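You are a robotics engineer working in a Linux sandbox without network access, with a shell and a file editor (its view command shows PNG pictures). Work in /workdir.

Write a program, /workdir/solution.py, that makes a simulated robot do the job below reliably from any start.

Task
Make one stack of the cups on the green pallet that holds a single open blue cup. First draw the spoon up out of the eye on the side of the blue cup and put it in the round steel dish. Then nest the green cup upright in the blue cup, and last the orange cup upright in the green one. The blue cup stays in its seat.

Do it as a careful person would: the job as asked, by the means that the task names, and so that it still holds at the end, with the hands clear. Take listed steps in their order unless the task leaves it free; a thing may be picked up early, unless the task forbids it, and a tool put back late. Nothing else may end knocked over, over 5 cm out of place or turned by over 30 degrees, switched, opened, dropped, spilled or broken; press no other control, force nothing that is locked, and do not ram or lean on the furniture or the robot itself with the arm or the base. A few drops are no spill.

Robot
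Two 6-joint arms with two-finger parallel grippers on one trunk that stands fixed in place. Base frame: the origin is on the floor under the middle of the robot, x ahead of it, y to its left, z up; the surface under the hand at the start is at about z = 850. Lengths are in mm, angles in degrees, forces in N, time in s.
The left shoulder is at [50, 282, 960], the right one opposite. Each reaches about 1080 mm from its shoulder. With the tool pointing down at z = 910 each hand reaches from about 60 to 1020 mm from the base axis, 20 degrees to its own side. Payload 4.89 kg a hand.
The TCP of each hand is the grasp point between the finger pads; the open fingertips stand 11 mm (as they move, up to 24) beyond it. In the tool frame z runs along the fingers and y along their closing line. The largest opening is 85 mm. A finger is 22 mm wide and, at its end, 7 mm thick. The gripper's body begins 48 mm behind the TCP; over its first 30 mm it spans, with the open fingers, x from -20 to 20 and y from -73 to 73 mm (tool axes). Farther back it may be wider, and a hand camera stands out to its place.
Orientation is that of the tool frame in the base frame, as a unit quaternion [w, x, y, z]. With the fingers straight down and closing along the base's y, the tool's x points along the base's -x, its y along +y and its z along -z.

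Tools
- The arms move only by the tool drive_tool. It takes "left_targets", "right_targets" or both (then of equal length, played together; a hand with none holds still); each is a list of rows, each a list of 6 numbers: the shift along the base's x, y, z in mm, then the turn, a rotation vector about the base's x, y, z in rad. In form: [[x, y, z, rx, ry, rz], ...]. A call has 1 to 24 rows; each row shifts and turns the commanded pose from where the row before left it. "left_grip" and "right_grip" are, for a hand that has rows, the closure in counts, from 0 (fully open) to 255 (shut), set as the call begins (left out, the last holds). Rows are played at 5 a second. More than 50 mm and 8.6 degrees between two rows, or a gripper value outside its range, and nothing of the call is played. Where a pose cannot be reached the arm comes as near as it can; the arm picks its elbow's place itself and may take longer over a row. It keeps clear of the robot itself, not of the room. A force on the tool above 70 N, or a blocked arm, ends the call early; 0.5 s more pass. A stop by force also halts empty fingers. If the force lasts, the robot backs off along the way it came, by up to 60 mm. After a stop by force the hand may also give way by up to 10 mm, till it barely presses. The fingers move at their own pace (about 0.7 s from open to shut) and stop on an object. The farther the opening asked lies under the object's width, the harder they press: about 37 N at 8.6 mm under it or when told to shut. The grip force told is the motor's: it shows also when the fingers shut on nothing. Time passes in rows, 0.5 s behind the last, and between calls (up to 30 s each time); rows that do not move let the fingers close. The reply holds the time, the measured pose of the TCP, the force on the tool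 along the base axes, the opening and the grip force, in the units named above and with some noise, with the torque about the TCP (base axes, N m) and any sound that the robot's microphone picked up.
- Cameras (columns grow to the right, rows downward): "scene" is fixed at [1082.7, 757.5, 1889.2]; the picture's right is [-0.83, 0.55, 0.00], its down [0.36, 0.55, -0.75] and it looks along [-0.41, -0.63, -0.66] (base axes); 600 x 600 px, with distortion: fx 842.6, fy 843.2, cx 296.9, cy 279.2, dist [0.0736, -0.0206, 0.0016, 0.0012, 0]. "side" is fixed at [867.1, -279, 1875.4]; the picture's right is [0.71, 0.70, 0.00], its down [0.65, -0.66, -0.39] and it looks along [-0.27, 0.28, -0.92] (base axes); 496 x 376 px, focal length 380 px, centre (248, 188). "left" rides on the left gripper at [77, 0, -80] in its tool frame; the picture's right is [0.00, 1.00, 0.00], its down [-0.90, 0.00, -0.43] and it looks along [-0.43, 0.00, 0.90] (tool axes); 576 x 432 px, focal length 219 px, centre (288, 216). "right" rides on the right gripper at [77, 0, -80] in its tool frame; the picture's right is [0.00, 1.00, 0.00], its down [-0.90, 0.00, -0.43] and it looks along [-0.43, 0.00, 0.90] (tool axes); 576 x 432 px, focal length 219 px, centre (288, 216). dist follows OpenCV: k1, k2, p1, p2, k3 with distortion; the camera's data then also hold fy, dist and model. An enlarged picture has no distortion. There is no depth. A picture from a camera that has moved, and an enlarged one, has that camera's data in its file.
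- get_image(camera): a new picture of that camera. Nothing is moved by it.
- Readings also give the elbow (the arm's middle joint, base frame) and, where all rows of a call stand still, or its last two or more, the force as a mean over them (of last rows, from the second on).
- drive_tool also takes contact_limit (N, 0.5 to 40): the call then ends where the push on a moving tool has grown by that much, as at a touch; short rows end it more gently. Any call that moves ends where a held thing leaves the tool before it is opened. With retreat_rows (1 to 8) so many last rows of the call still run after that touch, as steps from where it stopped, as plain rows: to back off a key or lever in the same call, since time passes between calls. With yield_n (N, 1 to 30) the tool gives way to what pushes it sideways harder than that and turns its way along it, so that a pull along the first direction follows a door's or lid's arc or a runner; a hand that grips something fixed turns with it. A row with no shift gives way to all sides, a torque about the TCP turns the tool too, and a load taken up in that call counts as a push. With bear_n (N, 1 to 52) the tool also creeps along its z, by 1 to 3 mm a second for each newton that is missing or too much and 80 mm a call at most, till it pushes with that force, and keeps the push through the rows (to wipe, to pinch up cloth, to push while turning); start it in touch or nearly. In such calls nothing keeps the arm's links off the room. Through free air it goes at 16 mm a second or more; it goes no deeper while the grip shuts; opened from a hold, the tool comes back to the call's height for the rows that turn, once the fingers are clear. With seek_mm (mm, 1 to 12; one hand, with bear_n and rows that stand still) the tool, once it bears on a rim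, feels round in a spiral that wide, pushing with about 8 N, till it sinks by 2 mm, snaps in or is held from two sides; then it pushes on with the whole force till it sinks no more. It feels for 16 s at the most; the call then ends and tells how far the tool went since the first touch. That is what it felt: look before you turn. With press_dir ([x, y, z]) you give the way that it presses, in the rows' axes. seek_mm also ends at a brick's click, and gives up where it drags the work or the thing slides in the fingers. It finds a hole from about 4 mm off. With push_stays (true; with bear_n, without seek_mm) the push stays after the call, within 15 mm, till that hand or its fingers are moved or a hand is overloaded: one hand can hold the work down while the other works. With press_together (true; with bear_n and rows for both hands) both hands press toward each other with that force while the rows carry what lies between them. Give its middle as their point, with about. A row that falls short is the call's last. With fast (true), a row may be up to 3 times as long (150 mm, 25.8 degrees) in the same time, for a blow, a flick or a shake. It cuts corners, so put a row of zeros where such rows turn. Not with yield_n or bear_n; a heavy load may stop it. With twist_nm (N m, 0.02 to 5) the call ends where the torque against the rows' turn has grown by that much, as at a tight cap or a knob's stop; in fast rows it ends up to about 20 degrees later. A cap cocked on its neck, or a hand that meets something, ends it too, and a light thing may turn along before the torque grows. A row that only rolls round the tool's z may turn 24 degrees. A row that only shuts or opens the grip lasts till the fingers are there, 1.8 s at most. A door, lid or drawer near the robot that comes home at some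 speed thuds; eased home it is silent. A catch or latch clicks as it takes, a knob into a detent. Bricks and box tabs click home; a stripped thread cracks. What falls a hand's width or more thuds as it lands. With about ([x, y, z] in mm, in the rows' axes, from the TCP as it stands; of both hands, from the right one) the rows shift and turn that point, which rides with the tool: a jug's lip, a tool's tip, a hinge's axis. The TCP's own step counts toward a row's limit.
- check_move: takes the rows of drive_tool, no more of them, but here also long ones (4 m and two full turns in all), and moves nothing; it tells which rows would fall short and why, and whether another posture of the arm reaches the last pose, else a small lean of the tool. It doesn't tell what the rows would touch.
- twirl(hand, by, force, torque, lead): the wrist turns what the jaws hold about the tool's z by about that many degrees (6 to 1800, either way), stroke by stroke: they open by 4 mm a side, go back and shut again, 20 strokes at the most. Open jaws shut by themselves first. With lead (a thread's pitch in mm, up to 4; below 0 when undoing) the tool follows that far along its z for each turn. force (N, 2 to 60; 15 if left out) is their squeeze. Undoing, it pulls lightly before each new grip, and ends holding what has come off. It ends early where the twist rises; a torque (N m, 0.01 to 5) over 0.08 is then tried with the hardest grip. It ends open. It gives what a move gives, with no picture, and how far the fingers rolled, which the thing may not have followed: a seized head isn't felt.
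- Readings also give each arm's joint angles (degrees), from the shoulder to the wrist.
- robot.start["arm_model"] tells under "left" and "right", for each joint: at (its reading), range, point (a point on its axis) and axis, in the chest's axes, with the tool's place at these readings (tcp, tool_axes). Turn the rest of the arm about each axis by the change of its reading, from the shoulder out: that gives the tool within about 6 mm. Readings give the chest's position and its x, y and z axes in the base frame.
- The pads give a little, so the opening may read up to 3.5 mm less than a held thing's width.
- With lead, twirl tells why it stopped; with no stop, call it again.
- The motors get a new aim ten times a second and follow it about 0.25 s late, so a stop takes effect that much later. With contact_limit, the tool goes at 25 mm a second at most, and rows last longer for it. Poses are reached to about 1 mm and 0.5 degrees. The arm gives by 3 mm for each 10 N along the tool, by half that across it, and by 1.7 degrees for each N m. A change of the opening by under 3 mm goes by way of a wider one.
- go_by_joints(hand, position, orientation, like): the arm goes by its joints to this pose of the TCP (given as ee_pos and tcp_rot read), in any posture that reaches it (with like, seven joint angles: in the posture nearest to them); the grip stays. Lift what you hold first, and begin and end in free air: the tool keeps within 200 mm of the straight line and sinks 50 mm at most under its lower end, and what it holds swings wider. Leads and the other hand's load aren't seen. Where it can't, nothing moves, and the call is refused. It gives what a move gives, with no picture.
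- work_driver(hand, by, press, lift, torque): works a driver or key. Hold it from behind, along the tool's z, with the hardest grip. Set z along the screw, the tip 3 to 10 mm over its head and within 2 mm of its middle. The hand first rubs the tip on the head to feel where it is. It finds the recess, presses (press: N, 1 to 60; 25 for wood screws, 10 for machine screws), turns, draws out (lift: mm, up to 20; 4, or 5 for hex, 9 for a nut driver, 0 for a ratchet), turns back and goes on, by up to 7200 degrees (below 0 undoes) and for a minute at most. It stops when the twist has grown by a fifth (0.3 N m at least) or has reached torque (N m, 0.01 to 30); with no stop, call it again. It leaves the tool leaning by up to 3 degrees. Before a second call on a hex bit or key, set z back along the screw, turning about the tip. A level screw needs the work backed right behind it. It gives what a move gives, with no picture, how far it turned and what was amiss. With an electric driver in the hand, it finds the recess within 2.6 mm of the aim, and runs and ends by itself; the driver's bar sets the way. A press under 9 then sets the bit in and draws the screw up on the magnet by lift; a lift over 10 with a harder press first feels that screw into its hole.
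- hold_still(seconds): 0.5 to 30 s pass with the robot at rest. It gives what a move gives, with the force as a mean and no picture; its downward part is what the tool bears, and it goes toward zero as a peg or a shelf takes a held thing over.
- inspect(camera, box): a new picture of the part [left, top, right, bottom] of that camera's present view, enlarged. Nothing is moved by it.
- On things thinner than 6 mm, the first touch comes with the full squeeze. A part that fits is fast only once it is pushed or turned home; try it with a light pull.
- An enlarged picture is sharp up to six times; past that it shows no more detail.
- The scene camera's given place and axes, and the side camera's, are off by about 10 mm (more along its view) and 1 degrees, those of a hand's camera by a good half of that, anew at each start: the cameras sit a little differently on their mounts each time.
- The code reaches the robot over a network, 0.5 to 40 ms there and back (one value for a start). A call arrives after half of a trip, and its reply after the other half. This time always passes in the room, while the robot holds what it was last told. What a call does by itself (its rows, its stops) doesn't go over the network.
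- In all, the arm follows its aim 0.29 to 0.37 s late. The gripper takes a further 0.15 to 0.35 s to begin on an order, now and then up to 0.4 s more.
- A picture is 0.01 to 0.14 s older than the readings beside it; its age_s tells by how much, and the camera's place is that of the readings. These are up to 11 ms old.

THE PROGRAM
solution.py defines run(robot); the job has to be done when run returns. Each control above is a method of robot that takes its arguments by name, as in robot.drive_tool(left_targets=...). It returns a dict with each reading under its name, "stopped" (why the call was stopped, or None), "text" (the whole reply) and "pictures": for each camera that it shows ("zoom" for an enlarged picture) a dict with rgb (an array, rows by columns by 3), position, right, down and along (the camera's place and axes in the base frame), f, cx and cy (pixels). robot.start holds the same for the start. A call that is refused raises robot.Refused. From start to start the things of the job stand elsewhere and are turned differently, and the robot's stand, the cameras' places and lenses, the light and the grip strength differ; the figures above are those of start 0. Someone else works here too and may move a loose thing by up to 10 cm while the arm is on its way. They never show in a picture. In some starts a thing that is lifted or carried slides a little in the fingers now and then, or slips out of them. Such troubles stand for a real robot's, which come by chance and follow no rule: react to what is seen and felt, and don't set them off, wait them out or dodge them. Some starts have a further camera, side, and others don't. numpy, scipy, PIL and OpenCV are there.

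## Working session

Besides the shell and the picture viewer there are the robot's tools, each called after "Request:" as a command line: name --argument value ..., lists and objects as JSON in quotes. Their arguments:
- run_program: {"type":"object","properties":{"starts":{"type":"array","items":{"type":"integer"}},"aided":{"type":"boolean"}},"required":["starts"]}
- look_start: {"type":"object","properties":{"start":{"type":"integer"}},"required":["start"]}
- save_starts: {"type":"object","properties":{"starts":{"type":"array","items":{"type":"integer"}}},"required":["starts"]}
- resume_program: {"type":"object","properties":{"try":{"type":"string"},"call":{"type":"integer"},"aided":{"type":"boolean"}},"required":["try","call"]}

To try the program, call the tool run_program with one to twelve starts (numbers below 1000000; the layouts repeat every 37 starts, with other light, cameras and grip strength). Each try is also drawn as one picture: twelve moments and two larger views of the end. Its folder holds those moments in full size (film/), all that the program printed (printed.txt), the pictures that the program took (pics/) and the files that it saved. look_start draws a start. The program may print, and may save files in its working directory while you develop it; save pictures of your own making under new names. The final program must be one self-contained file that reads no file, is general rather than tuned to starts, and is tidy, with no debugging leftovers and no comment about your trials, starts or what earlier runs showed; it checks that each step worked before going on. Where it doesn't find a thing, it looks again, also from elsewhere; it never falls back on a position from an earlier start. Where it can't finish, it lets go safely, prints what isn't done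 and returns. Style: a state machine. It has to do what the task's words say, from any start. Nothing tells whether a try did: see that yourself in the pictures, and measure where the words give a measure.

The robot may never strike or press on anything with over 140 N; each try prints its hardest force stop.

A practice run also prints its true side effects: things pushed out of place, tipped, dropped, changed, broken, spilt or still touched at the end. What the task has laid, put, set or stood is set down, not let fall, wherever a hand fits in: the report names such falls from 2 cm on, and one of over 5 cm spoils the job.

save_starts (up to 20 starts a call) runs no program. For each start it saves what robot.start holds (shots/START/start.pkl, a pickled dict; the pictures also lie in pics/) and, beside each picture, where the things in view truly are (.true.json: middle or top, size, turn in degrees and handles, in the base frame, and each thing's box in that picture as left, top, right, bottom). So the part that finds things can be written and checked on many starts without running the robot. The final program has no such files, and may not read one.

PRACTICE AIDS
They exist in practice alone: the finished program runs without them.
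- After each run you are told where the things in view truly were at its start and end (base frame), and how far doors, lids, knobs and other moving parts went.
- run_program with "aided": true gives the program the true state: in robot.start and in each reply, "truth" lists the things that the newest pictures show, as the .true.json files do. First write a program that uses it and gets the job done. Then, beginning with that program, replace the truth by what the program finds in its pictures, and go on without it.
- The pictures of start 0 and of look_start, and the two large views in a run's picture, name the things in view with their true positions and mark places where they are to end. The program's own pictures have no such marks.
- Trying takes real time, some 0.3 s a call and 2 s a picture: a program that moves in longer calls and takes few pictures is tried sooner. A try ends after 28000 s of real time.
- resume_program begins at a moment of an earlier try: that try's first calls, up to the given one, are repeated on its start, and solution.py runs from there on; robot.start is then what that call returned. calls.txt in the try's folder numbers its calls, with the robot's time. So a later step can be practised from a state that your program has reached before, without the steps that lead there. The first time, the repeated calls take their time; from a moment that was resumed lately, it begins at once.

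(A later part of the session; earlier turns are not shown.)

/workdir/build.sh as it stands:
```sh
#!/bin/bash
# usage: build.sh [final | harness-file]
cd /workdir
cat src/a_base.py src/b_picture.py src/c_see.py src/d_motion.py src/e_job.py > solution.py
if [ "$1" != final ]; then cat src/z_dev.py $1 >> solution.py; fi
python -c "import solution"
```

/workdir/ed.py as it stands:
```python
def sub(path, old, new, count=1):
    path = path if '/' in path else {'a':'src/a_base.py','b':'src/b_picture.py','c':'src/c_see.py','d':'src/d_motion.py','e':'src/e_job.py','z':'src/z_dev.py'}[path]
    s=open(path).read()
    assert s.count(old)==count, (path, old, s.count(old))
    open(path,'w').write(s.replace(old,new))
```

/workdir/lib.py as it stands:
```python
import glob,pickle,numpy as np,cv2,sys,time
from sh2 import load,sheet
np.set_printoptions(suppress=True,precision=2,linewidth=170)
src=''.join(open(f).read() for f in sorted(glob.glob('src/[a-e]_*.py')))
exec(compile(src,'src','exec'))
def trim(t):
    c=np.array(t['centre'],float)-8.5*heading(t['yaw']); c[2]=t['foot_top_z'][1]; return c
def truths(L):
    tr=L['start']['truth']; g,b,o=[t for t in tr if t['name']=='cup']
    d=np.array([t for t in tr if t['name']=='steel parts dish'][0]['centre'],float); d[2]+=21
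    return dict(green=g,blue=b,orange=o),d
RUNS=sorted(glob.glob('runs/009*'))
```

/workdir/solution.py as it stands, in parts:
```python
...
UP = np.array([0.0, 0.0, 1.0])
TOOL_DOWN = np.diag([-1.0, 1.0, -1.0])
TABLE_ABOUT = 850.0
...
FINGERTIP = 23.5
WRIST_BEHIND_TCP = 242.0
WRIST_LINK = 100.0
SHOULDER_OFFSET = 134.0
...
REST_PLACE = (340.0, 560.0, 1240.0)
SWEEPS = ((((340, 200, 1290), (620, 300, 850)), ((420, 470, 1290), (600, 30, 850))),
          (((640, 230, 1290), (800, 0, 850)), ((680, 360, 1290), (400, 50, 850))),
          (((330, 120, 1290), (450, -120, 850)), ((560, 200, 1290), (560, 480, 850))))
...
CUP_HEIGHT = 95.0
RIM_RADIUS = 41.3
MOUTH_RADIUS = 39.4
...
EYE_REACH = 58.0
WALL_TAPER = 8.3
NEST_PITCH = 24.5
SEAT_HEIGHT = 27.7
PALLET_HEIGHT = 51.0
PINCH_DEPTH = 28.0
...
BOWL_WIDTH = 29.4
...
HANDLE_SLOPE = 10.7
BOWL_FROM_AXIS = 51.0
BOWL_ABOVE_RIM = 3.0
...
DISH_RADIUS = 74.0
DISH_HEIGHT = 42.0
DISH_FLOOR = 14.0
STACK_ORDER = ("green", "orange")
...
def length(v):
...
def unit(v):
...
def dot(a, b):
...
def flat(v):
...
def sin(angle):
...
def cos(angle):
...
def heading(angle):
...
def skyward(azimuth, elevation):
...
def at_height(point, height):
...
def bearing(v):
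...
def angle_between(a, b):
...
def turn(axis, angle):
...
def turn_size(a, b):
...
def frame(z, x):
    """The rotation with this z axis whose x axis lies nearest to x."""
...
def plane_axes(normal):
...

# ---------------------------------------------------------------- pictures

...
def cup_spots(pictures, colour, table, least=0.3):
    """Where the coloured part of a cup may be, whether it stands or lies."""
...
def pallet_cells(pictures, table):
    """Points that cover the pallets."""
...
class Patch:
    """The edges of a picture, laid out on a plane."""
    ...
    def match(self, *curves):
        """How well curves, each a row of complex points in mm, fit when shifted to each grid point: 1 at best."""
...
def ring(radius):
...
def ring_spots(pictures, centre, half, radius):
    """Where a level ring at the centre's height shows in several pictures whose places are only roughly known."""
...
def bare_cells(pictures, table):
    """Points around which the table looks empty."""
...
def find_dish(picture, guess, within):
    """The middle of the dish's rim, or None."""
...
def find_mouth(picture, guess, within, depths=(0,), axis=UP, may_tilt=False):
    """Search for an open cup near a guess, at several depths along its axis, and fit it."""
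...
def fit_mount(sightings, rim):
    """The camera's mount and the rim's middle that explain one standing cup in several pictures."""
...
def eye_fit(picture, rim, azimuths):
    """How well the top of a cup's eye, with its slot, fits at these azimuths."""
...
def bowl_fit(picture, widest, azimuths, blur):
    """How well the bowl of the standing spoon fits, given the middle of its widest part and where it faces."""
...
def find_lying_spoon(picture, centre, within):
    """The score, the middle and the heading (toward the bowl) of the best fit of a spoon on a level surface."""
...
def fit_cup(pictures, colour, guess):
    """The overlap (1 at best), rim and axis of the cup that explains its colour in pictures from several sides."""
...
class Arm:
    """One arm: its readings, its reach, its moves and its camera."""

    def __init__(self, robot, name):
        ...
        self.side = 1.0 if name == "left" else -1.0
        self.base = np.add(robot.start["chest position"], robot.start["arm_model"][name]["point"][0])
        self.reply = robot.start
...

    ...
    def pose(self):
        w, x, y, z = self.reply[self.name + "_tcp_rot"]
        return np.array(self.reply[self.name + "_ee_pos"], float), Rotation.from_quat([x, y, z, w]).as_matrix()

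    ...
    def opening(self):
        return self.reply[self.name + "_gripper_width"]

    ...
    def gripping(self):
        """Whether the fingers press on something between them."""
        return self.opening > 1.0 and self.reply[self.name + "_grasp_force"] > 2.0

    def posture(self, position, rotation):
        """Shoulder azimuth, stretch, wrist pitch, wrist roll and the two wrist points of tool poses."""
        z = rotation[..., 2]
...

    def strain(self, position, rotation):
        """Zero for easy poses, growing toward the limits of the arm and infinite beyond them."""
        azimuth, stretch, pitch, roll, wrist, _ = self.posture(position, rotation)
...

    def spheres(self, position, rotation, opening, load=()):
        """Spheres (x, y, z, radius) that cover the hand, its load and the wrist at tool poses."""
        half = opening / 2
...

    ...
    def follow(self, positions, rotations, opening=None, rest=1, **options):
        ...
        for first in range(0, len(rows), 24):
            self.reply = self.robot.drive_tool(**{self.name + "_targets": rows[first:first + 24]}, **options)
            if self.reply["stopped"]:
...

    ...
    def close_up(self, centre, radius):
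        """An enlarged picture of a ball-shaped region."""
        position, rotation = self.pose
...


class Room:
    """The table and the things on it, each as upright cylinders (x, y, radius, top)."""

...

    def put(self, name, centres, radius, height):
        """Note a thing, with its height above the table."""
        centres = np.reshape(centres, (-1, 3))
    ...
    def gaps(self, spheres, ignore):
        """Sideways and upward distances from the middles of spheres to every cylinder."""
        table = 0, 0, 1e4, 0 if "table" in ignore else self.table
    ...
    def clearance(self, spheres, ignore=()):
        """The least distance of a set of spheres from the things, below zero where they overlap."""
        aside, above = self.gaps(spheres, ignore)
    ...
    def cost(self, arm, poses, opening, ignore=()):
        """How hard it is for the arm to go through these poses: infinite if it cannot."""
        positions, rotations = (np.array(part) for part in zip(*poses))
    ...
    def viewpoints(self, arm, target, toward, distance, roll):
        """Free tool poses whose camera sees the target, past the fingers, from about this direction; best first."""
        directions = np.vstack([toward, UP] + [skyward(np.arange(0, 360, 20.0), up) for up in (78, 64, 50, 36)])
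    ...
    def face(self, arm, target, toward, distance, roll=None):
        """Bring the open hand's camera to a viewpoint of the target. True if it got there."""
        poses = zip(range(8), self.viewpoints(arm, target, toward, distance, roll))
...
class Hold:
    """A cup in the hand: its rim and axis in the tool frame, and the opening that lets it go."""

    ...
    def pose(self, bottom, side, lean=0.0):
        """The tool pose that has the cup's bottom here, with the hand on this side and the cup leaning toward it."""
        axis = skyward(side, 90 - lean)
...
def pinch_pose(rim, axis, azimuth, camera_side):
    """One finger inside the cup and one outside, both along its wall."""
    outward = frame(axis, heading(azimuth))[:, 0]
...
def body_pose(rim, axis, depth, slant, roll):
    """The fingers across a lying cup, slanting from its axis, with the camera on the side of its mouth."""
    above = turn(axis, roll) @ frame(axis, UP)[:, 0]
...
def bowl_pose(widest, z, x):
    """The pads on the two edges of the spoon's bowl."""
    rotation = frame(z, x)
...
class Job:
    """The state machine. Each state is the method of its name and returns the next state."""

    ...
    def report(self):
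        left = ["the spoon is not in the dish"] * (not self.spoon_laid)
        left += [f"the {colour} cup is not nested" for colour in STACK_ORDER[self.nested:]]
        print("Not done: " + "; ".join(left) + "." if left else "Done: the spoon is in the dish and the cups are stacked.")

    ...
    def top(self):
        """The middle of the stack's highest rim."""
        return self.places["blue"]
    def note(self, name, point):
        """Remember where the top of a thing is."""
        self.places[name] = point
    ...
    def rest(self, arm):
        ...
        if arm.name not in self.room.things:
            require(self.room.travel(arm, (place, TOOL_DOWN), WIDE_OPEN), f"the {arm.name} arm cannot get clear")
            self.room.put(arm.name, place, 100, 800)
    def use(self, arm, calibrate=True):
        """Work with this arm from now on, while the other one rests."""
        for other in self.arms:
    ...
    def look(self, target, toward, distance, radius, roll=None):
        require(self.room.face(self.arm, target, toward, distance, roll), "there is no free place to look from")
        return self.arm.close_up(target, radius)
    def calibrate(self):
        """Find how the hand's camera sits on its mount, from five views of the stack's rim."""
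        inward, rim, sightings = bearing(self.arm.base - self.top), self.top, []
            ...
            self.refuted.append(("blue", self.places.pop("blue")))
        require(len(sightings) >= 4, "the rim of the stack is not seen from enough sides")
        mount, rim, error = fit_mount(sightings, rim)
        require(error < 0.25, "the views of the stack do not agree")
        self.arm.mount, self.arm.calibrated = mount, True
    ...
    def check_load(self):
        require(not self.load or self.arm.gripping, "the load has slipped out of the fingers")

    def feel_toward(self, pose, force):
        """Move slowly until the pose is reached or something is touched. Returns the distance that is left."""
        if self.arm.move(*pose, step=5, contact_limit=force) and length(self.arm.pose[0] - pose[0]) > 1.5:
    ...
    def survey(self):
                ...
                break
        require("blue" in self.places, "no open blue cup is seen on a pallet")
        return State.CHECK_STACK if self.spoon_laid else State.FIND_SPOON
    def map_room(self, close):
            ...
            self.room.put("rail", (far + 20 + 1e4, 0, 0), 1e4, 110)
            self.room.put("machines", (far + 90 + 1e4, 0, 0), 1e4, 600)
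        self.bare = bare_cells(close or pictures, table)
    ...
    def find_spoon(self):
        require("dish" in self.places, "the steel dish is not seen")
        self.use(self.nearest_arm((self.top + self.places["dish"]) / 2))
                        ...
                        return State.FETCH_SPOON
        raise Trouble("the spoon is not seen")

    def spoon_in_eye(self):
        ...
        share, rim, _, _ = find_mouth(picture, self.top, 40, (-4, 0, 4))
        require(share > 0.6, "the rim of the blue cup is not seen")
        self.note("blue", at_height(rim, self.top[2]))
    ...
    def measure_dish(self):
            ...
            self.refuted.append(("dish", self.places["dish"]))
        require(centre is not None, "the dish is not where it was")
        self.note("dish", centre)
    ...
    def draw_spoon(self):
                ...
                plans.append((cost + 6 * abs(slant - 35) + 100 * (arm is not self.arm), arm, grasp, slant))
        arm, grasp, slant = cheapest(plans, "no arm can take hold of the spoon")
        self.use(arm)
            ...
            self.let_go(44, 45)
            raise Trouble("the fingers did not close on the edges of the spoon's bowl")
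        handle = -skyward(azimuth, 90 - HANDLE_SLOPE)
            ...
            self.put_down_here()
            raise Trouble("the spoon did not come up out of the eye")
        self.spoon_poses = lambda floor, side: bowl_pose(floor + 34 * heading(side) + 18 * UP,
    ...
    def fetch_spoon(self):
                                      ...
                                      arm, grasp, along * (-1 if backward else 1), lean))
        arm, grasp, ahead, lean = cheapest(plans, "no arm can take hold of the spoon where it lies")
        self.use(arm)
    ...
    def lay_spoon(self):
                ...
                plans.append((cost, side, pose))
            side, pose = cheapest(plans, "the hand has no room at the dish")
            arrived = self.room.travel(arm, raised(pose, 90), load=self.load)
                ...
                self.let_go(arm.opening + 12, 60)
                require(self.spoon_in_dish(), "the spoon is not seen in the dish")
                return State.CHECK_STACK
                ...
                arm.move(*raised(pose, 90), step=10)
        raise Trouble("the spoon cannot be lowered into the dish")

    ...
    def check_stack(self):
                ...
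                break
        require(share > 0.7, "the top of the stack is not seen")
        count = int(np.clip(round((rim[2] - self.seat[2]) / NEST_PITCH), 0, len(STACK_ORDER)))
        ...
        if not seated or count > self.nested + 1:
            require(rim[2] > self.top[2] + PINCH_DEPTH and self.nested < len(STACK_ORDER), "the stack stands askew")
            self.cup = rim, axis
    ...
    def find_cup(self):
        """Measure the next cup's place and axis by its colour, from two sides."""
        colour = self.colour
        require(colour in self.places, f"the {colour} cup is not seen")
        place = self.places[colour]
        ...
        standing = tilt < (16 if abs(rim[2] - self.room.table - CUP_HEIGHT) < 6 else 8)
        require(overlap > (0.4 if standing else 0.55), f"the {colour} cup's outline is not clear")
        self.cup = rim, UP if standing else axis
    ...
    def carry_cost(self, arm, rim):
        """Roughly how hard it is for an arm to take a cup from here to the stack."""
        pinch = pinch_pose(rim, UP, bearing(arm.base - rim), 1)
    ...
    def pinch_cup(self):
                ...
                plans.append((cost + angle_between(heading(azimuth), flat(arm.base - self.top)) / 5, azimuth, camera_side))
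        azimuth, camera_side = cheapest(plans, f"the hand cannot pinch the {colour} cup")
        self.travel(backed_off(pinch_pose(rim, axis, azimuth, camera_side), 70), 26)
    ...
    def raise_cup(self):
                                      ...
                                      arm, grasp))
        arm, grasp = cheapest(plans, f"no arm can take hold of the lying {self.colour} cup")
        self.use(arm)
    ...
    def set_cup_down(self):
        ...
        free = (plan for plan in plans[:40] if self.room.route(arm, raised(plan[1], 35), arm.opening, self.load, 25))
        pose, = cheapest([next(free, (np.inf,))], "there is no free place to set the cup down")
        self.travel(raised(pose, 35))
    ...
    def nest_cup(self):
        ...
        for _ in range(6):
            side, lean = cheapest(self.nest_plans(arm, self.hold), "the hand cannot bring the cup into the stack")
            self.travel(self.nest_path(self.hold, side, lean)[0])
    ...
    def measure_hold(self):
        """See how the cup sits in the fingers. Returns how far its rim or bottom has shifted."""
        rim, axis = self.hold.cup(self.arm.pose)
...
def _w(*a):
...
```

```bash
cd /workdir && cat > t4.py <<'E'
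from lib import *
L=load('runs/012_start6')['log']; e=L[28]; p=Picture(e['pic'],e['mount'])
R=p.given_axes@CAMERA_AXES.T; pos=p.given_position-R@CAMERA_PLACE
y,z=np.meshgrid(np.arange(-90,90,0.15),np.arange(30,-75,-0.15))
g=pos+np.dstack([np.full(y.shape,11.),y,z])@R.T
im=p.sample(p.rgb,g); im=(255*(im/255.)**0.5).astype(np.uint8)
px=lambda yy,zz:(int((yy+90)/0.15),int((30-zz)/0.15))
for v in range(-80,90,10): cv2.line(im,px(v,30),px(v,28),(255,0,0)); cv2.putText(im,str(v),px(v-2,25),0,0.4,(255,0,0))
for v in range(-70,30,10): cv2.line(im,px(-90,v),px(-87,v),(255,0,0)); cv2.putText(im,str(v),px(-86,v),0,0.4,(255,0,0))
half=42.5
for yy,zz,r in [(half+4,5,12),(half+9,-15,14),(half+14,-36,17),(half/2+30,-62,21)]: cv2.circle(im,px(yy,zz),int(r/0.15),(255,255,0))
cv2.imwrite('v/a.png',im[...,::-1])
E
python t4.py
```

```text
(no output)
```

View /workdir/v/a.png

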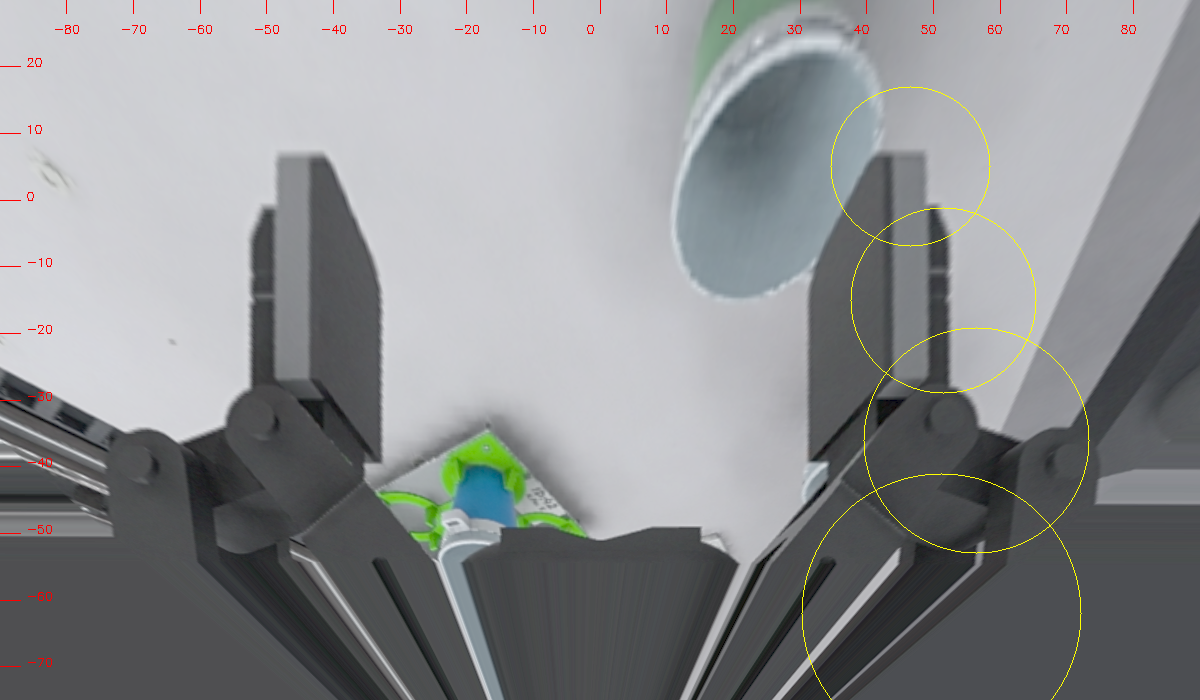

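```bash
cd /workdir && cp -r src src_v1 && cat > src/d_motion.py <<'E'
# ---------------------------------------------------------------- arms and free space

class Arm:
    """One arm: its readings, its reach, its moves and its camera."""

    def __init__(self, robot, name):
        self.robot, self.name = robot, name
        self.side = 1.0 if name == "left" else -1.0
        self.base = np.add(robot.start["chest position"], robot.start["arm_model"][name]["point"][0])
        self.reply = robot.start
        self.mount = np.zeros(6)
        self.calibrated = False

    @property
    def pose(self):
        w, x, y, z = self.reply[self.name + "_tcp_rot"]
        return np.array(self.reply[self.name + "_ee_pos"], float), Rotation.from_quat([x, y, z, w]).as_matrix()

    @property
    def opening(self):
        return self.reply[self.name + "_gripper_width"]

    @property
    def gripping(self):
        """Whether the fingers press on something between them."""
        return self.opening > 1.0 and self.reply[self.name + "_grasp_force"] > 2.0

    def distance_to(self, pose):
        return length(pose[0] - self.pose[0])

    def posture(self, position, rotation):
        """Shoulder azimuth, stretch, wrist pitch, wrist roll and the two wrist points of tool poses."""
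        x, z = rotation[..., 0], rotation[..., 2]
        wrist = position - WRIST_BEHIND_TCP * z
        span = wrist - self.base
        offset = np.arcsin(np.minimum(SHOULDER_OFFSET / length(flat(span)), 1.0))
        azimuth = bearing(span) + self.side * np.degrees(offset)
        ahead = heading(azimuth)
        link = unit(np.cross(z, np.cross(UP, ahead)))
        inner = span - WRIST_LINK * link
        stretch = np.hypot(dot(inner, ahead), inner[..., 2])
        pitch = np.degrees(np.arctan2(link[..., 2], dot(link, ahead)))
        roll = np.degrees(np.arctan2(dot(np.cross(x, link), z), -dot(link, x)))
        return azimuth, stretch, pitch, roll, wrist, self.base + inner

    def strain(self, position, rotation):
        """Zero for easy poses, growing toward the limits of the arm and infinite beyond them."""
        azimuth, stretch, pitch, roll, wrist, _ = self.posture(position, rotation)
        twist = 90 - angle_between(rotation[..., 2], heading(azimuth + 90))
        measures = {"stretch": stretch, "pitch": pitch, "roll": roll, "twist": twist,
                    "crossing": -self.side * azimuth, "wrist ahead": wrist[..., 0]}
        strain = 0.0
        for name, value in measures.items():
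            lowest, low, high, highest, weight = ARM_RANGES[name]
            beyond = weight * np.abs(value - np.clip(value, low, high))
            strain = strain + np.where((value > lowest) & (value < highest), beyond, np.inf)
        return strain

    def spheres(self, position, rotation, opening, load=()):
        """Spheres (x, y, z, radius) that cover the hand, its load and the wrist at tool poses."""
        half, tip = opening / 2, FINGERTIP - 12.5 * (opening / WIDE_OPEN) ** 2
        finger = [(x, half + 4, tip - back, 6.5) for x in (-5.5, 5.5) for back in (6.5, 18, 30)]
        finger += [(0, half + 15, tip - 54, 18), (0, half / 2 + 30, -62, 21)]
        body = [(0, 0, -85, 40), (0, 0, -125, 48), (0, 0, -170, 48), (82, 0, -92, 30), (55, 0, -125, 25)]
        parts = np.vstack([finger, np.multiply(finger, (1, -1, 1, 1)), body, *load])
        centres = position[..., None, :] + parts[:, :3] @ np.swapaxes(rotation, -1, -2)
        wrist = np.stack(self.posture(position, rotation)[4:], axis=-2)
        radii = np.broadcast_to(np.append(parts[:, 3], (65, 65))[:, None], centres.shape[:-2] + (len(parts) + 2, 1))
        return np.concatenate([np.concatenate([centres, wrist], axis=-2), radii], axis=-1)

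    def line(self, goal, step):
        """Positions and rotations along a straight line. The tool turns the way round that the wrist allows."""
        position, rotation = self.pose
        begin, end = self.posture(position, rotation), self.posture(*goal)
        yaw = (end[0] - end[3]) - (begin[0] - begin[3])
        rest = Rotation.from_matrix(turn(UP, -yaw) @ goal[1] @ rotation.T).as_rotvec()
        angle = abs(yaw) + np.degrees(length(rest))
        share = np.linspace(0, 1, int(np.ceil(max(self.distance_to(goal) / step, angle / 8, 1))) + 1)
        rotations = turn(UP, yaw * share) @ Rotation.from_rotvec(np.outer(share, rest)).as_matrix() @ rotation
        return position + np.outer(share, goal[0] - position), rotations

    def steps(self, poses):
        """The shift and the turn from each pose to the next, beginning where the tool is."""
        positions, rotations = stacked([self.pose] + poses)
        turns = Rotation.from_matrix(rotations[1:] @ np.swapaxes(rotations[:-1], 1, 2)).as_rotvec()
        return np.hstack([np.diff(positions, axis=0), turns])

    def reaches(self, poses):
        some = [poses[index] for index in np.unique(np.linspace(0, len(poses) - 1, MOST_ROWS).round().astype(int))]
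        return "fall short" not in self.robot.check_move(**{self.name + "_targets": self.steps(some).tolist()})["text"]

    def follow(self, poses, opening=None, rest=1, **options):
        """Drive through these poses, with rows at rest in the end. True if the last pose was reached."""
        rows = []
        for step in self.steps(poses):
            count = int(np.ceil(max(length(step[:3]) / 42, np.degrees(length(step[3:])) / 8.4) - 1e-4))
            rows += [(step / count).tolist() for _ in range(count)]
        rows += [[0.0] * 6] * rest
        if opening is not None:
            options[self.name + "_grip"] = int(np.clip(round(255 - 3 * opening), 0, 255))
        for first in range(0, len(rows), MOST_ROWS):
            self.reply = self.robot.drive_tool(**{self.name + "_targets": rows[first:first + MOST_ROWS]}, **options)
            if self.reply["stopped"]:
                return False
        return self.distance_to(poses[-1]) < 14 and turn_size(self.pose[1], poses[-1][1]) < 7

    def move(self, goal, step, **options):
        return self.follow(list(zip(*self.line(goal, step))), **options)

    def shift(self, offset, step, **options):
        return self.move((self.pose[0] + offset, self.pose[1]), step, **options)

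    def grip(self, opening):
        self.follow([self.pose], opening, rest=4)

    def picture(self):
        return Picture(self.robot.get_image(camera=self.name)["pictures"][self.name], self.mount)

    def close_up(self, centre, radius):
        """An enlarged picture of a ball-shaped region."""
        position, rotation = self.pose
        local = ((centre - position) @ rotation - CAMERA_PLACE) @ CAMERA_AXES
        corners = local + radius * np.vstack([circle(np.zeros(3), unit(local), 1.1), unit(local)])
        view = self.robot.start["pictures"][self.name]
        size = np.array(view["rgb"].shape[1::-1])
        pixels = (view["cx"], view["cy"]) + view["f"] * corners[:, :2] / np.maximum(corners[:, 2:], 10)
        low = np.clip(pixels.min(axis=0), 0, size - SMALLEST_BOX)
        high = np.clip(pixels.max(axis=0), low + SMALLEST_BOX, size)
        reply = self.robot.inspect(camera=self.name, box=[int(value) for value in (*low, *high)])
        return Picture(reply["pictures"]["zoom"], self.mount)


class Room:
    """The table and the things on it, each as upright cylinders (x, y, radius, top)."""

    def __init__(self):
        self.table = TABLE_ABOUT
        self.things = {}

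    def put(self, name, centres, radius, height):
        """Note a thing, with its height above the table."""
        centres = np.reshape(centres, (-1, 3))
        self.things[name] = np.column_stack([centres[:, :2], np.full((len(centres), 2), (radius, self.table + height))])

    def remove(self, name):
        self.things.pop(name, None)

    def gaps(self, spheres, ignore):
        """Sideways and upward distances from the middles of spheres to every cylinder."""
        table = 0, 0, FAR, 0 if "table" in ignore else self.table
        cylinders = np.vstack([table] + [thing for name, thing in self.things.items() if name not in ignore])
        apart = np.hypot(spheres[..., :1] - cylinders[:, 0], spheres[..., 1:2] - cylinders[:, 1])
        return apart - cylinders[:, 2], spheres[..., 2:3] - cylinders[:, 3]

    def clearance(self, spheres, ignore=()):
        """The least distance of a set of spheres from the things, below zero where they overlap."""
        aside, above = self.gaps(spheres, ignore)
        outside = np.hypot(np.maximum(aside, 0), np.maximum(above, 0))
        return np.min(outside + np.minimum(np.maximum(aside, above), 0) - spheres[..., 3:], axis=(-1, -2))

    def lift_needed(self, spheres, margin):
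        aside, above = self.gaps(spheres, ())
        square = (spheres[..., 3:] + margin) ** 2 - np.maximum(aside, 0) ** 2
        lift = np.where(square > 0, np.sqrt(np.abs(square)) - above, 0)
        return np.maximum(lift.max(axis=(-1, -2)), 0)

    def cost(self, arm, poses, opening, ignore=()):
        """How hard it is for the arm to go through these poses: infinite if it cannot."""
        strain = arm.strain(*stacked(poses)).max()
        spheres = arm.spheres(*stacked(poses), opening)
        if not np.isfinite(strain) or np.min(spheres[..., 2] - spheres[..., 3]) < self.table - 5:
            return np.inf
        gap = self.clearance(spheres, ("table", arm.name, *ignore)).min()
        roll = abs(arm.posture(*poses[0])[3] - arm.posture(*arm.pose)[3])
        return strain + 4 * max(30 - gap, 0) + 20 * max(5 - gap, 0) + 0.1 * roll if gap > -25 else np.inf

    def route(self, arm, goal, opening, load):
        """The cheapest free path to a pose, round things or over them, or None. A load is carried low."""
        step = 25 if load else 40
        straight, rotations = arm.line(goal, step)
        if load:
            straight[1:-1, 2] = straight[:, 2].min()
        index = np.arange(len(straight))
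        aside = np.outer(np.sin(np.pi * index / index[-1]), unit(np.cross(UP, straight[-1] - straight[0])))
        slope = np.abs(np.subtract.outer(index, index)) * 1.2 * step
        best, lowest = None, np.inf
        for margin, risk in ((25, 0), (12, 130), (4, 210)):
            for swerve in (0, 50, -50, 100, -100, 150, -150) if risk < lowest else ():
                positions = straight + swerve * aside
                least = positions[:, 2] + self.lift_needed(arm.spheres(positions, rotations, opening, load), margin)
                positions[:, 2] = np.max(least - slope, axis=1)
                lift = positions[:, 2] - straight[:, 2]
                strain = arm.strain(positions[1:], rotations[1:]).max()
                cost = risk + abs(swerve) / 3 + lift.mean() + lift.max() + strain / 2
                if cost < lowest:
                    best, lowest = list(zip(positions, rotations)) + [goal], cost
        return best

    def travel(self, arm, poses, opening=None, load=()):
        """Go through free air to the first pose, provided that the arm could go on to the others. True if it went."""
        path = self.route(arm, poses[0], max(arm.opening, opening or 0), load)
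        if path is None or not arm.reaches(path + poses[1:]):
            return False
        arrived = arm.follow(path, opening, rest=2)
        require(not load or arm.gripping, "the load has slipped out of the fingers")
        require(arrived, f"the {arm.name} hand did not get where it was sent")
        return True

    def viewpoints(self, arm, target, toward, distance, roll, within):
        """Free tool poses whose camera sees the target, past the fingers, from about this direction; best first."""
        directions = np.vstack([toward, UP] + [skyward(np.arange(0, 360, 20.0), up) for up in (78, 64, 50, 36)])
        spins = turn(UP, np.arange(0, 360, 15.0))
        wanted, firmness = (arm.posture(*arm.pose)[3], 0.2) if roll is None else (roll, 1.0)
        options = []
        for direction in directions[angle_between(directions, toward) < within]:
            sight_line = np.array([(*(target + reach * direction), 20) for reach in range(110, distance, 20)])
            bias = 4 * angle_between(direction, toward) + 150 * (self.clearance(sight_line) < 0)
            for across in (0, 24, -24):
                rotations = plane_axes(-direction) @ spins @ plane_axes(line_of_sight(across)).T
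                positions = target + distance * direction - rotations @ CAMERA_PLACE
                cost = (bias + arm.strain(positions, rotations) + abs(across) / 2
                        + firmness * np.abs(arm.posture(positions, rotations)[3] - wanted)
                        + np.maximum(angle_between(rotations[..., 2], -UP) - 30, 0))
                options += [(cost[i], positions[i], rotations[i]) for i in np.flatnonzero(np.isfinite(cost))]
        for _, position, rotation in sorted(options, key=lambda option: option[0]):
            spheres = arm.spheres(position, rotation, WIDE_OPEN)
            if self.clearance(spheres) > 25 and np.min(spheres[:, 2] - spheres[:, 3]) > self.table + 105:
                yield position, rotation

    def face(self, arm, target, toward, distance, roll=None, within=50):
        """Bring the open hand's camera to a viewpoint of the target. True if it got there."""
        poses = islice(self.viewpoints(arm, target, toward, distance, roll, within), 10)
        return any(self.travel(arm, [pose], WIDE_OPEN) for pose in poses)


def line_of_sight(across=0.0):
    """A direction in the tool frame in which the hand's camera sees past the fingers."""
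    return CAMERA_AXES @ unit(np.array([np.tan(np.radians(across)), -0.28, 1.0]))


E
python - <<'E'
from ed import sub
sub('a','''from enum import Enum
''','''from collections import namedtuple
from enum import Enum
from itertools import islice, product
''')
sub('a','''STRETCH_RANGE = (200.0, 808.0)
ROLL_LIMIT = 168.0
ACROSS_LIMIT = 63.0
WIDE_OPEN = 85.0
''','''WIDE_OPEN = 85.0
MOST_ROWS = 24
SMALLEST_BOX = (100, 80)

# For each measure of an arm's posture: its limits, the easy range between them, and the strain per unit outside it.
ARM_RANGES = {"stretch": (200, 310, 740, 808, 1), "pitch": (-50, -15, 60, 75, 2), "roll": (-168, -120, 120, 168, 1),
              "twist": (-52, -32, 32, 52, 5), "crossing": (-120, -90, 45, 63, 6), "wrist ahead": (200, 240, FAR, FAR, 1)}
''')
sub('a','''TABLE_ABOUT = 850.0
''','''TABLE_ABOUT = 850.0
FAR = 1e4
''')
sub('a','MOST_TROUBLES = 16','MOST_STEPS = 90')
sub('a','''

# ---------------------------------------------------------------- geometry
''','''
State = Enum("State", "SURVEY FIND_SPOON DRAW_SPOON FETCH_SPOON LAY_SPOON CHECK_STACK FIND_CUP RAISE_CUP "
                      "PINCH_CUP SET_CUP_DOWN NEST_CUP RECOVER DONE")


class Trouble(Exception):
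    """A step did not work, and the job has to go on in another state."""

    def __init__(self, complaint, then=State.RECOVER):
        super().__init__(complaint)
        self.then = then


def require(condition, complaint, then=State.RECOVER):
    if not condition:
        raise Trouble(complaint, then)


# ---------------------------------------------------------------- geometry
''')
sub('a','''def circle(''','''def stacked(poses):
    return tuple(np.array(part) for part in zip(*poses))


def backed_off(pose, distance):
    return pose[0] - distance * pose[1][:, 2], pose[1]


def raised(pose, height):
    return pose[0] + height * UP, pose[1]


def circle(''')
sub('c','''    def best(self, *curves, within=np.inf):
        """The score and the place of the best match not farther than this from the patch's middle."""
        score = self.match(*curves)
        middle = len(score) // 2
''','''    def best(self, score, within):
        """The highest score not farther than this from the patch's middle, and its place."""
        middle = len(score) // 2
''')
sub('c','patch.best(ring(DISH_RADIUS), ring(DISH_RADIUS - 3), within=within)','patch.best(patch.match(ring(DISH_RADIUS), ring(DISH_RADIUS - 3)), within)')
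sub('c','''    tries = [Patch(picture, guess + depth * axis, RIM_RADIUS + within + 5, 1.0, plane_axes(axis))
             .best(ring(MOUTH_RADIUS), ring(RIM_RADIUS), within=within) for depth in depths]
''','''    patches = [Patch(picture, guess + depth * axis, RIM_RADIUS + within + 5, 1.0, plane_axes(axis)) for depth in depths]
    tries = [patch.best(patch.match(ring(MOUTH_RADIUS), ring(RIM_RADIUS)), within) for patch in patches]
''')
sub('c','''        spins = np.exp(1j * np.radians(angles))
        return max(((*patch.best(bowl * spin, handle * spin, within=within), angle)
                    for spin, angle in zip(spins, angles)), key=lambda found: found[0])
''','''        spins = np.exp(1j * np.radians(angles))
        scores = (np.minimum(patch.match(bowl * spin), patch.match(handle * spin)) for spin in spins)
        return max(((*patch.best(score, within), angle) for score, angle in zip(scores, angles)), key=lambda fit: fit[0])
''')
E
cat > src/e_job.py <<'E'
# ---------------------------------------------------------------- grips

class HeldCup:
    """A cup in the hand: its rim and axis in the tool frame, and the opening that lets it go."""

    def __init__(self, pose, rim, axis, release):
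        self.rim, self.axis, self.release = (rim - pose[0]) @ pose[1], axis @ pose[1], release
        self.spheres = [(*(self.rim - depth * self.axis), radius) for depth, radius in ((25, 48), (50, 38), (70, 32))]

    def cup(self, pose):
        return pose[0] + pose[1] @ self.rim, pose[1] @ self.axis

    def pose(self, bottom, side, lean=0.0):
        """The tool pose that has the cup's bottom here, with the hand on this side and the cup leaning toward it."""
        axis = skyward(side, 90 - lean)
        rotation = frame(axis, heading(side)) @ frame(self.axis, -WRIST_BEHIND_TCP * UP - self.rim).T
        return bottom + CUP_HEIGHT * axis - rotation @ self.rim, rotation


class HeldSpoon:
    """The spoon in the hand: points along it, the tool pose that lays it at the origin, and the releasing opening."""

    def __init__(self, pose, points, laying, release):
        self.spheres = [(*((point - pose[0]) @ pose[1]), 12) for point in points]
        self.laying, self.release = laying, release

    def pose(self, floor, side):
        """The tool pose that lays the spoon's middle here, turned to this side."""
        return floor + turn(UP, side) @ self.laying[0], turn(UP, side) @ self.laying[1]


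def pinch_pose(rim, axis, azimuth, camera_side):
    """One finger inside the cup and one outside, both along its wall."""
    outward = frame(axis, heading(azimuth))[:, 0]
    z = -(axis * cos(WALL_TAPER) + outward * sin(WALL_TAPER))
    return rim + 39.2 * outward + (PINCH_DEPTH - FINGERTIP) * z, frame(z, camera_side * np.cross(axis, outward))


def body_pose(rim, axis, depth, slant, roll):
    """The fingers across a lying cup, slanting from its axis, with the camera on the side of its mouth."""
    above = turn(axis, roll) @ frame(axis, UP)[:, 0]
    z = -(axis * cos(slant) + above * sin(slant))
    return rim - depth * axis - 6 * z, frame(z, axis)


def bowl_pose(widest, z, x):
    """The pads on the two edges of the spoon's bowl."""
    rotation = frame(z, x)
    return widest + rotation @ (3.0, 0.0, 14 - FINGERTIP), rotation


def handle_pose(tips, azimuth, lean):
    """The fingertips on a level surface, on both sides of a handle that points along this azimuth."""
    rotation = frame(-skyward(azimuth, 90 - lean), heading(azimuth))
    return tips + 11 * abs(sin(lean)) * UP - FINGERTIP * rotation[:, 2], rotation


# ---------------------------------------------------------------- the job

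Plan = namedtuple("Plan", "cost arm poses opening choice")


class Job:
    """The state machine. Each state is the method of its name and returns the next state."""

    def __init__(self, robot):
        self.robot = robot
        self.arms = [Arm(robot, "left"), Arm(robot, "right")]
        self.arm = None
        self.held = None
        self.room = Room()
        self.places = {}
        self.refuted = []
        self.tried = []
        self.bare = np.zeros((0, 3))
        self.depth_range = None
        self.seat = None
        self.spoon = None
        self.spoon_last_at = None
        self.spoon_laid = False
        self.cup = None
        self.nested = 0

    def run(self):
        state = State.SURVEY
        for _ in range(MOST_STEPS):
            state = self.attempt(getattr(self, state.name.lower()))
            if state is State.DONE:
                break
        self.attempt(self.unload)
        for arm in sorted(self.arms, key=lambda arm: arm is not self.arm):
            self.attempt(self.rest, arm)
        left = ["the spoon is not in the dish"] * (not self.spoon_laid)
        left += [f"the {colour} cup is not nested" for colour in STACK_ORDER[self.nested:]]
        print(f"Not done: {'; '.join(left)}." if left else "Done: the spoon is in the dish and the cups are stacked.")

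    def attempt(self, step, *arguments):
        try:
            return step(*arguments)
        except (Trouble, self.robot.Refused) as trouble:
            print(f"{step.__name__}: {trouble}")
            return getattr(trouble, "then", State.RECOVER)

    def recover(self):
        if isinstance(self.held, HeldSpoon):
            self.spoon_last_at = self.arm.pose[0]
        self.unload()
        return State.SURVEY

    # ------------------------------------------------------------ shared steps

    @property
    def colour(self):
        """The colour of the cup whose turn it is."""
        return STACK_ORDER[self.nested]

    @property
    def top(self):
        """The middle of the stack's highest rim."""
        return self.places["blue"]

    def note(self, name, point):
        """Remember where the top of a thing is."""
        self.places[name] = point
        height = point[2] - self.room.table + 28 * (name == "blue" and not self.spoon_laid)
        self.room.put(name, point, DISH_RADIUS + 2 if name == "dish" else EYE_REACH, height)

    def rest(self, arm):
        place = np.multiply(REST_PLACE, (1, arm.side, 1))
        if arm.name not in self.room.things:
            require(self.room.travel(arm, [(place, TOOL_DOWN)], WIDE_OPEN), f"the {arm.name} arm cannot get clear")
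            self.room.put(arm.name, place, 100, 800)

    def use(self, arm, calibrate=True):
        """Work with this arm from now on, while the other one rests."""
        for other in self.arms:
            if other is not arm:
                self.rest(other)
        self.arm = arm
        self.room.remove(arm.name)
        if calibrate and not arm.calibrated:
            self.calibrate()

    def look(self, target, toward, distance, radius, roll=None):
        require(self.room.face(self.arm, target, toward, distance, roll), "there is no free place to look from")
        return self.arm.close_up(target, radius)

    def calibrate(self):
        """Find how the hand's camera sits on its mount, from five views of the stack's rim."""
        inward, rim, sightings = bearing(self.arm.base - self.top), self.top, []
        for azimuth, elevation, distance, roll in CALIBRATION_VIEWS:
            picture = self.look(rim, skyward(inward + azimuth, elevation), distance, 85, roll)
            share, seen, _, pixels = find_mouth(picture, rim, 40, np.arange(-24, 25, 6))
            if share > 0.7:
                rim = seen
                sightings.append((picture, pixels))
        if not sightings and self.seat is None:
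            self.refuted.append(("blue", self.places.pop("blue")))
        require(len(sightings) >= 4, "the rim of the stack is not seen from enough sides")
        mount, rim, error = fit_mount(sightings, rim)
        require(error < 0.25, "the views of the stack do not agree")
        self.arm.mount, self.arm.calibrated = mount, True
        if self.seat is None:
            self.seat = rim
            self.room.table = rim[2] - CUP_HEIGHT - SEAT_HEIGHT
            self.note("blue", rim)

    def plan(self, arm, poses, opening, ignore, cost, choice):
        """A way to do a step. It costs more with the other arm, or where a grasp has been tried before."""
        cost += self.room.cost(arm, poses, opening, ignore) + 100 * (arm is not self.arm)
        if self.held is None:
            cost += 200 * sum(length(poses[1][0] - position) < 15 and turn_size(poses[1][1], rotation) < 12
                              for position, rotation in self.tried)
        return Plan(cost, arm, poses, opening, choice)

    def begin(self, plans, complaint, then=State.RECOVER):
        """Go to the first pose of the cheapest plan that the arm can carry out, and return that plan."""
        for plan in sorted((plan for plan in plans if np.isfinite(plan.cost)), key=lambda plan: plan.cost)[:30]:
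            self.use(plan.arm)
            opening, load = (None, self.held.spheres) if self.held else (plan.opening, ())
            if self.room.travel(plan.arm, plan.poses, opening, load):
                self.tried += [] if self.held else [plan.poses[1]]
                return plan
        raise Trouble(complaint, then)

    def check_load(self):
        require(self.held is None or self.arm.gripping, "the load has slipped out of the fingers")

    def feel_toward(self, pose, force):
        """Move slowly until the pose is reached or something is touched. Returns the distance that is left."""
        if self.arm.move(pose, 5, contact_limit=force) and self.arm.distance_to(pose) > 1.5:
            self.arm.move(pose, 5, contact_limit=force)
        self.check_load()
        return self.arm.distance_to(pose)

    def lift(self, held):
        """Lift what the fingers have gripped, and ease it away from what stands beside it."""
        self.held = held
        position, rotation = self.arm.pose
        sideways = np.vstack([np.zeros(3), 15 * heading(np.arange(0, 360, 30))])
        spheres = self.arm.spheres(position + sideways + 15 * UP, rotation[None], self.arm.opening, held.spheres)
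        room = np.minimum(self.room.clearance(spheres, ["table"]), 10) - 0.1 * length(sideways)
        self.arm.shift(sideways[room.argmax()] + 28 * UP, 7, rest=0)
        self.check_load()

    def let_go(self, opening, distance):
        self.held = None
        self.arm.grip(opening)
        self.arm.move(backed_off(self.arm.pose, distance), 10)

    def unload(self):
        """Lower what the hand may still hold until it rests, open the fingers and draw them back."""
        if self.held:
            if self.arm.gripping:
                self.arm.shift((self.room.table + 25 - self.arm.pose[0][2]) * UP, 5, contact_limit=4)
            self.let_go(self.held.release, 50)

    # ------------------------------------------------------------ looking over the table

    def survey(self):
        wanted = {"blue", "dish", *STACK_ORDER[self.nested:]}
        pictures = []
        for sweep in SWEEPS:
            for arm in sorted(self.arms, key=lambda arm: arm is not self.arm):
                self.use(arm, calibrate=False)
                for eye, target in np.multiply(sweep, (1, arm.side, 1)):
                    rotation = frame(target - eye, -UP) @ frame(line_of_sight(), np.eye(3)[0]).T
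                    if self.room.travel(arm, [(eye - rotation @ CAMERA_PLACE, rotation)], WIDE_OPEN):
                        pictures.append(arm.picture())
            self.map_room(pictures)
            if wanted <= set(self.places):
                break
        require("blue" in self.places, "no open blue cup is seen on a pallet")
        return State.CHECK_STACK if self.spoon_laid else State.FIND_SPOON

    def map_room(self, close):
        table = self.room.table
        pictures = close + [Picture(self.robot.get_image(camera=name)["pictures"][name])
                            for name in ("scene", "side") if name in self.robot.start["pictures"]]
        for name in ("blue",) * (self.seat is None) + ("dish",) + STACK_ORDER[self.nested:]:
            self.places.pop(name, None)
            self.room.remove(name)
            if name == "dish":
                spots = ring_spots(pictures, at_height(WORK_MIDDLE, table + DISH_HEIGHT), 640, DISH_RADIUS - 1)
            else:
                height = table + CUP_HEIGHT + SEAT_HEIGHT * (name == "blue")
                spots = [at_height(spot, height) for spot in cup_spots(pictures, name, table)]
            spots.sort(key=lambda spot: sum(name == wrong and length(spot - at) < 60 for wrong, at in self.refuted))
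            if spots:
                rims = [] if name == "dish" else ring_spots(close, spots[0], 100, MOUTH_RADIUS + 1)
                self.note(name, next((rim for rim in rims if length(rim - spots[0]) < 55), spots[0]))
        pallets = pallet_cells(pictures, table)
        self.room.put("pallets", pallets, 15, PALLET_HEIGHT)
        if self.seat is None and "blue" in self.places:
            far = max([self.top[0] + 150] + [cell[0] for cell in pallets if length(cell - self.top) < 260])
            self.depth_range = min(point[0] for point in self.places.values()), far
            self.room.put("rail", (far + 20 + FAR, 0, 0), FAR, 110)
            self.room.put("machines", (far + 90 + FAR, 0, 0), FAR, 600)
        self.bare = bare_cells(close or pictures, table)

    # ------------------------------------------------------------ the spoon

    def find_spoon(self):
        require("dish" in self.places, "the steel dish is not seen")
        between = (self.top + self.places["dish"]) / 2
        self.use(min(self.arms, key=lambda arm: length(arm.base - between) - 120 * arm.calibrated))
        if self.spoon_last_at is not None and self.spoon_in_dish():
            return State.CHECK_STACK
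        if self.spoon_in_eye():
            return State.DRAW_SPOON
        centre = at_height(self.top if self.spoon_last_at is None else self.spoon_last_at, self.room.table + 4)
        for shift in sorted(product((0, -220, 220, -440), (0, -220, 220), (0,)), key=length):
            place = centre + shift
            if place[0] < self.depth_range[1] and self.room.face(self.arm, place, UP, 360):
                score, middle, _ = find_lying_spoon(self.arm.picture(), place, 170)
                if score > 0.35 and middle[0] < self.depth_range[1] and self.room.face(self.arm, middle, UP, 230):
                    score, *self.spoon = find_lying_spoon(self.arm.close_up(middle, 85), middle, 25)
                    if score > 0.5:
                        return State.FETCH_SPOON
        raise Trouble("the spoon is not seen")

    def spoon_in_eye(self):
        picture = self.look(self.top, UP, 200, 85)
        share, rim, _, _ = find_mouth(picture, self.top, 40, (-4, 0, 4))
        require(share > 0.6, "the rim of the blue cup is not seen")
        self.note("blue", at_height(rim, self.top[2]))
        azimuths = np.arange(0, 360, 1.5)
        places = self.top + BOWL_FROM_AXIS * heading(azimuths) + BOWL_ABOVE_RIM * UP
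        best = np.argmax(eye_fit(picture, self.top, azimuths) + bowl_fit(picture, places, azimuths, 0.8))
        azimuth = azimuths[best]
        picture = self.look(places[best], skyward(azimuth, 35), 170, 50)
        shifts = np.mgrid[-7:7:0.4, -6:9:0.4].reshape(2, -1).T
        places = places[best] + shifts @ np.array([heading(azimuth + 90), UP])
        scores = bowl_fit(picture, places, azimuth, 0.5)
        self.spoon = places[scores.argmax()], azimuth
        return scores.max() > 0.35

    def spoon_in_dish(self):
        picture = self.measure_dish()
        floor = self.places["dish"] + (DISH_FLOOR + 4 - DISH_HEIGHT) * UP
        self.spoon_laid = find_lying_spoon(picture, floor, 52)[0] > 0.4
        return self.spoon_laid

    def measure_dish(self):
        picture = self.look(self.places["dish"], UP, 280, 130)
        centre = find_dish(picture, self.places["dish"], 50)
        if centre is None:
            self.refuted.append(("dish", self.places["dish"]))
        require(centre is not None, "the dish is not where it was")
        self.note("dish", centre)
        return picture

    def draw_spoon(self):
        """Take the standing spoon by the edges of its bowl and draw it out along its handle."""
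        widest, azimuth = self.spoon
        self.measure_dish()
        along = skyward(azimuth, 90 - HANDLE_SLOPE)
        plans = []
        for arm, slant in product(self.arms, (35, 25, 45, 15)):
            grasp = bowl_pose(widest, -skyward(azimuth, 90 - slant), heading(azimuth))
            poses = [backed_off(grasp, 45), grasp, (grasp[0] + 90 * along, grasp[1])]
            plans.append(self.plan(arm, poses, 44, ["blue"], 6 * abs(slant - 35), slant))
        _, arm, (_, grasp, drawn), opening, slant = self.begin(plans, "no arm can take hold of the spoon")
        if self.feel_toward(grasp, 5) < 4:
            arm.grip(BOWL_WIDTH - 4)
        if not arm.gripping or abs(arm.opening - BOWL_WIDTH) > 3:
            self.let_go(opening, 45)
            raise Trouble("the fingers did not close on the edges of the spoon's bowl", State.FIND_SPOON)
        laying = bowl_pose(np.array([34.0, 0.0, 18.0]), -skyward(0, 97 - slant), -heading(0))
        self.held = HeldSpoon(grasp, [widest - reach * along for reach in (25, 50, 80)], laying, 42)
        require(arm.move(drawn, 7) and arm.gripping, "the spoon did not come up out of the eye")
        return State.LAY_SPOON

    def fetch_spoon(self):
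        """Pick the spoon up by its handle from where it lies on the table."""
        middle, azimuth = self.spoon
        middle = at_height(middle, self.room.table)
        plans = []
        for arm, along, back, lean, opening in product(self.arms, (5, -20, -42), (0, 180), range(-30, 31, 15), (26, 16)):
            grasp = handle_pose(middle + along * heading(azimuth), azimuth + back, lean)
            laying = handle_pose(along * heading(0) + 2 * UP, back, lean)
            cost = 1.5 * abs(lean) + abs(along - 5) + 4 * (26 - opening)
            plans.append(self.plan(arm, [backed_off(grasp, 55), grasp], opening, [], cost, laying))
        _, arm, (_, grasp), opening, laying = self.begin(plans, "no arm can take hold of the spoon where it lies")
        if self.feel_toward(backed_off(grasp, -6), 4) < 14:
            arm.shift(UP, 5)
            arm.grip(0)
        if not arm.gripping or not 4.5 < arm.opening < 13:
            self.let_go(opening, 55)
            raise Trouble("the fingers did not close on the spoon's handle", State.FIND_SPOON)
        self.lift(HeldSpoon(grasp, [middle + reach * heading(azimuth) + 8 * UP for reach in (-48, -20, 20, 45)], laying, 20))
        return State.LAY_SPOON

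    def lay_spoon(self):
        arm, blocked = self.arm, []
        for _ in range(6):
            dish, plans = self.places["dish"], []
            for side in range(0, 360, 15):
                pose = self.held.pose(dish + (DISH_FLOOR - DISH_HEIGHT) * UP, side)
                cost = 0.3 * turn_size(pose[1], arm.pose[1]) + sum(300 * max(cos(side - at), 0) for at in blocked)
                plans.append(self.plan(arm, [raised(pose, 90), pose, backed_off(pose, 60)], 45, ["dish"], cost, side))
            _, _, (above, pose, _), _, side = self.begin(plans, "the hand has no room at the dish")
            centre = find_dish(arm.close_up(dish, 190), dish, 115)
            if centre is not None and length(centre - dish) > 5:
                self.note("dish", centre)
            elif self.feel_toward(raised(pose, -3), 5) < 22:
                self.spoon_last_at = dish
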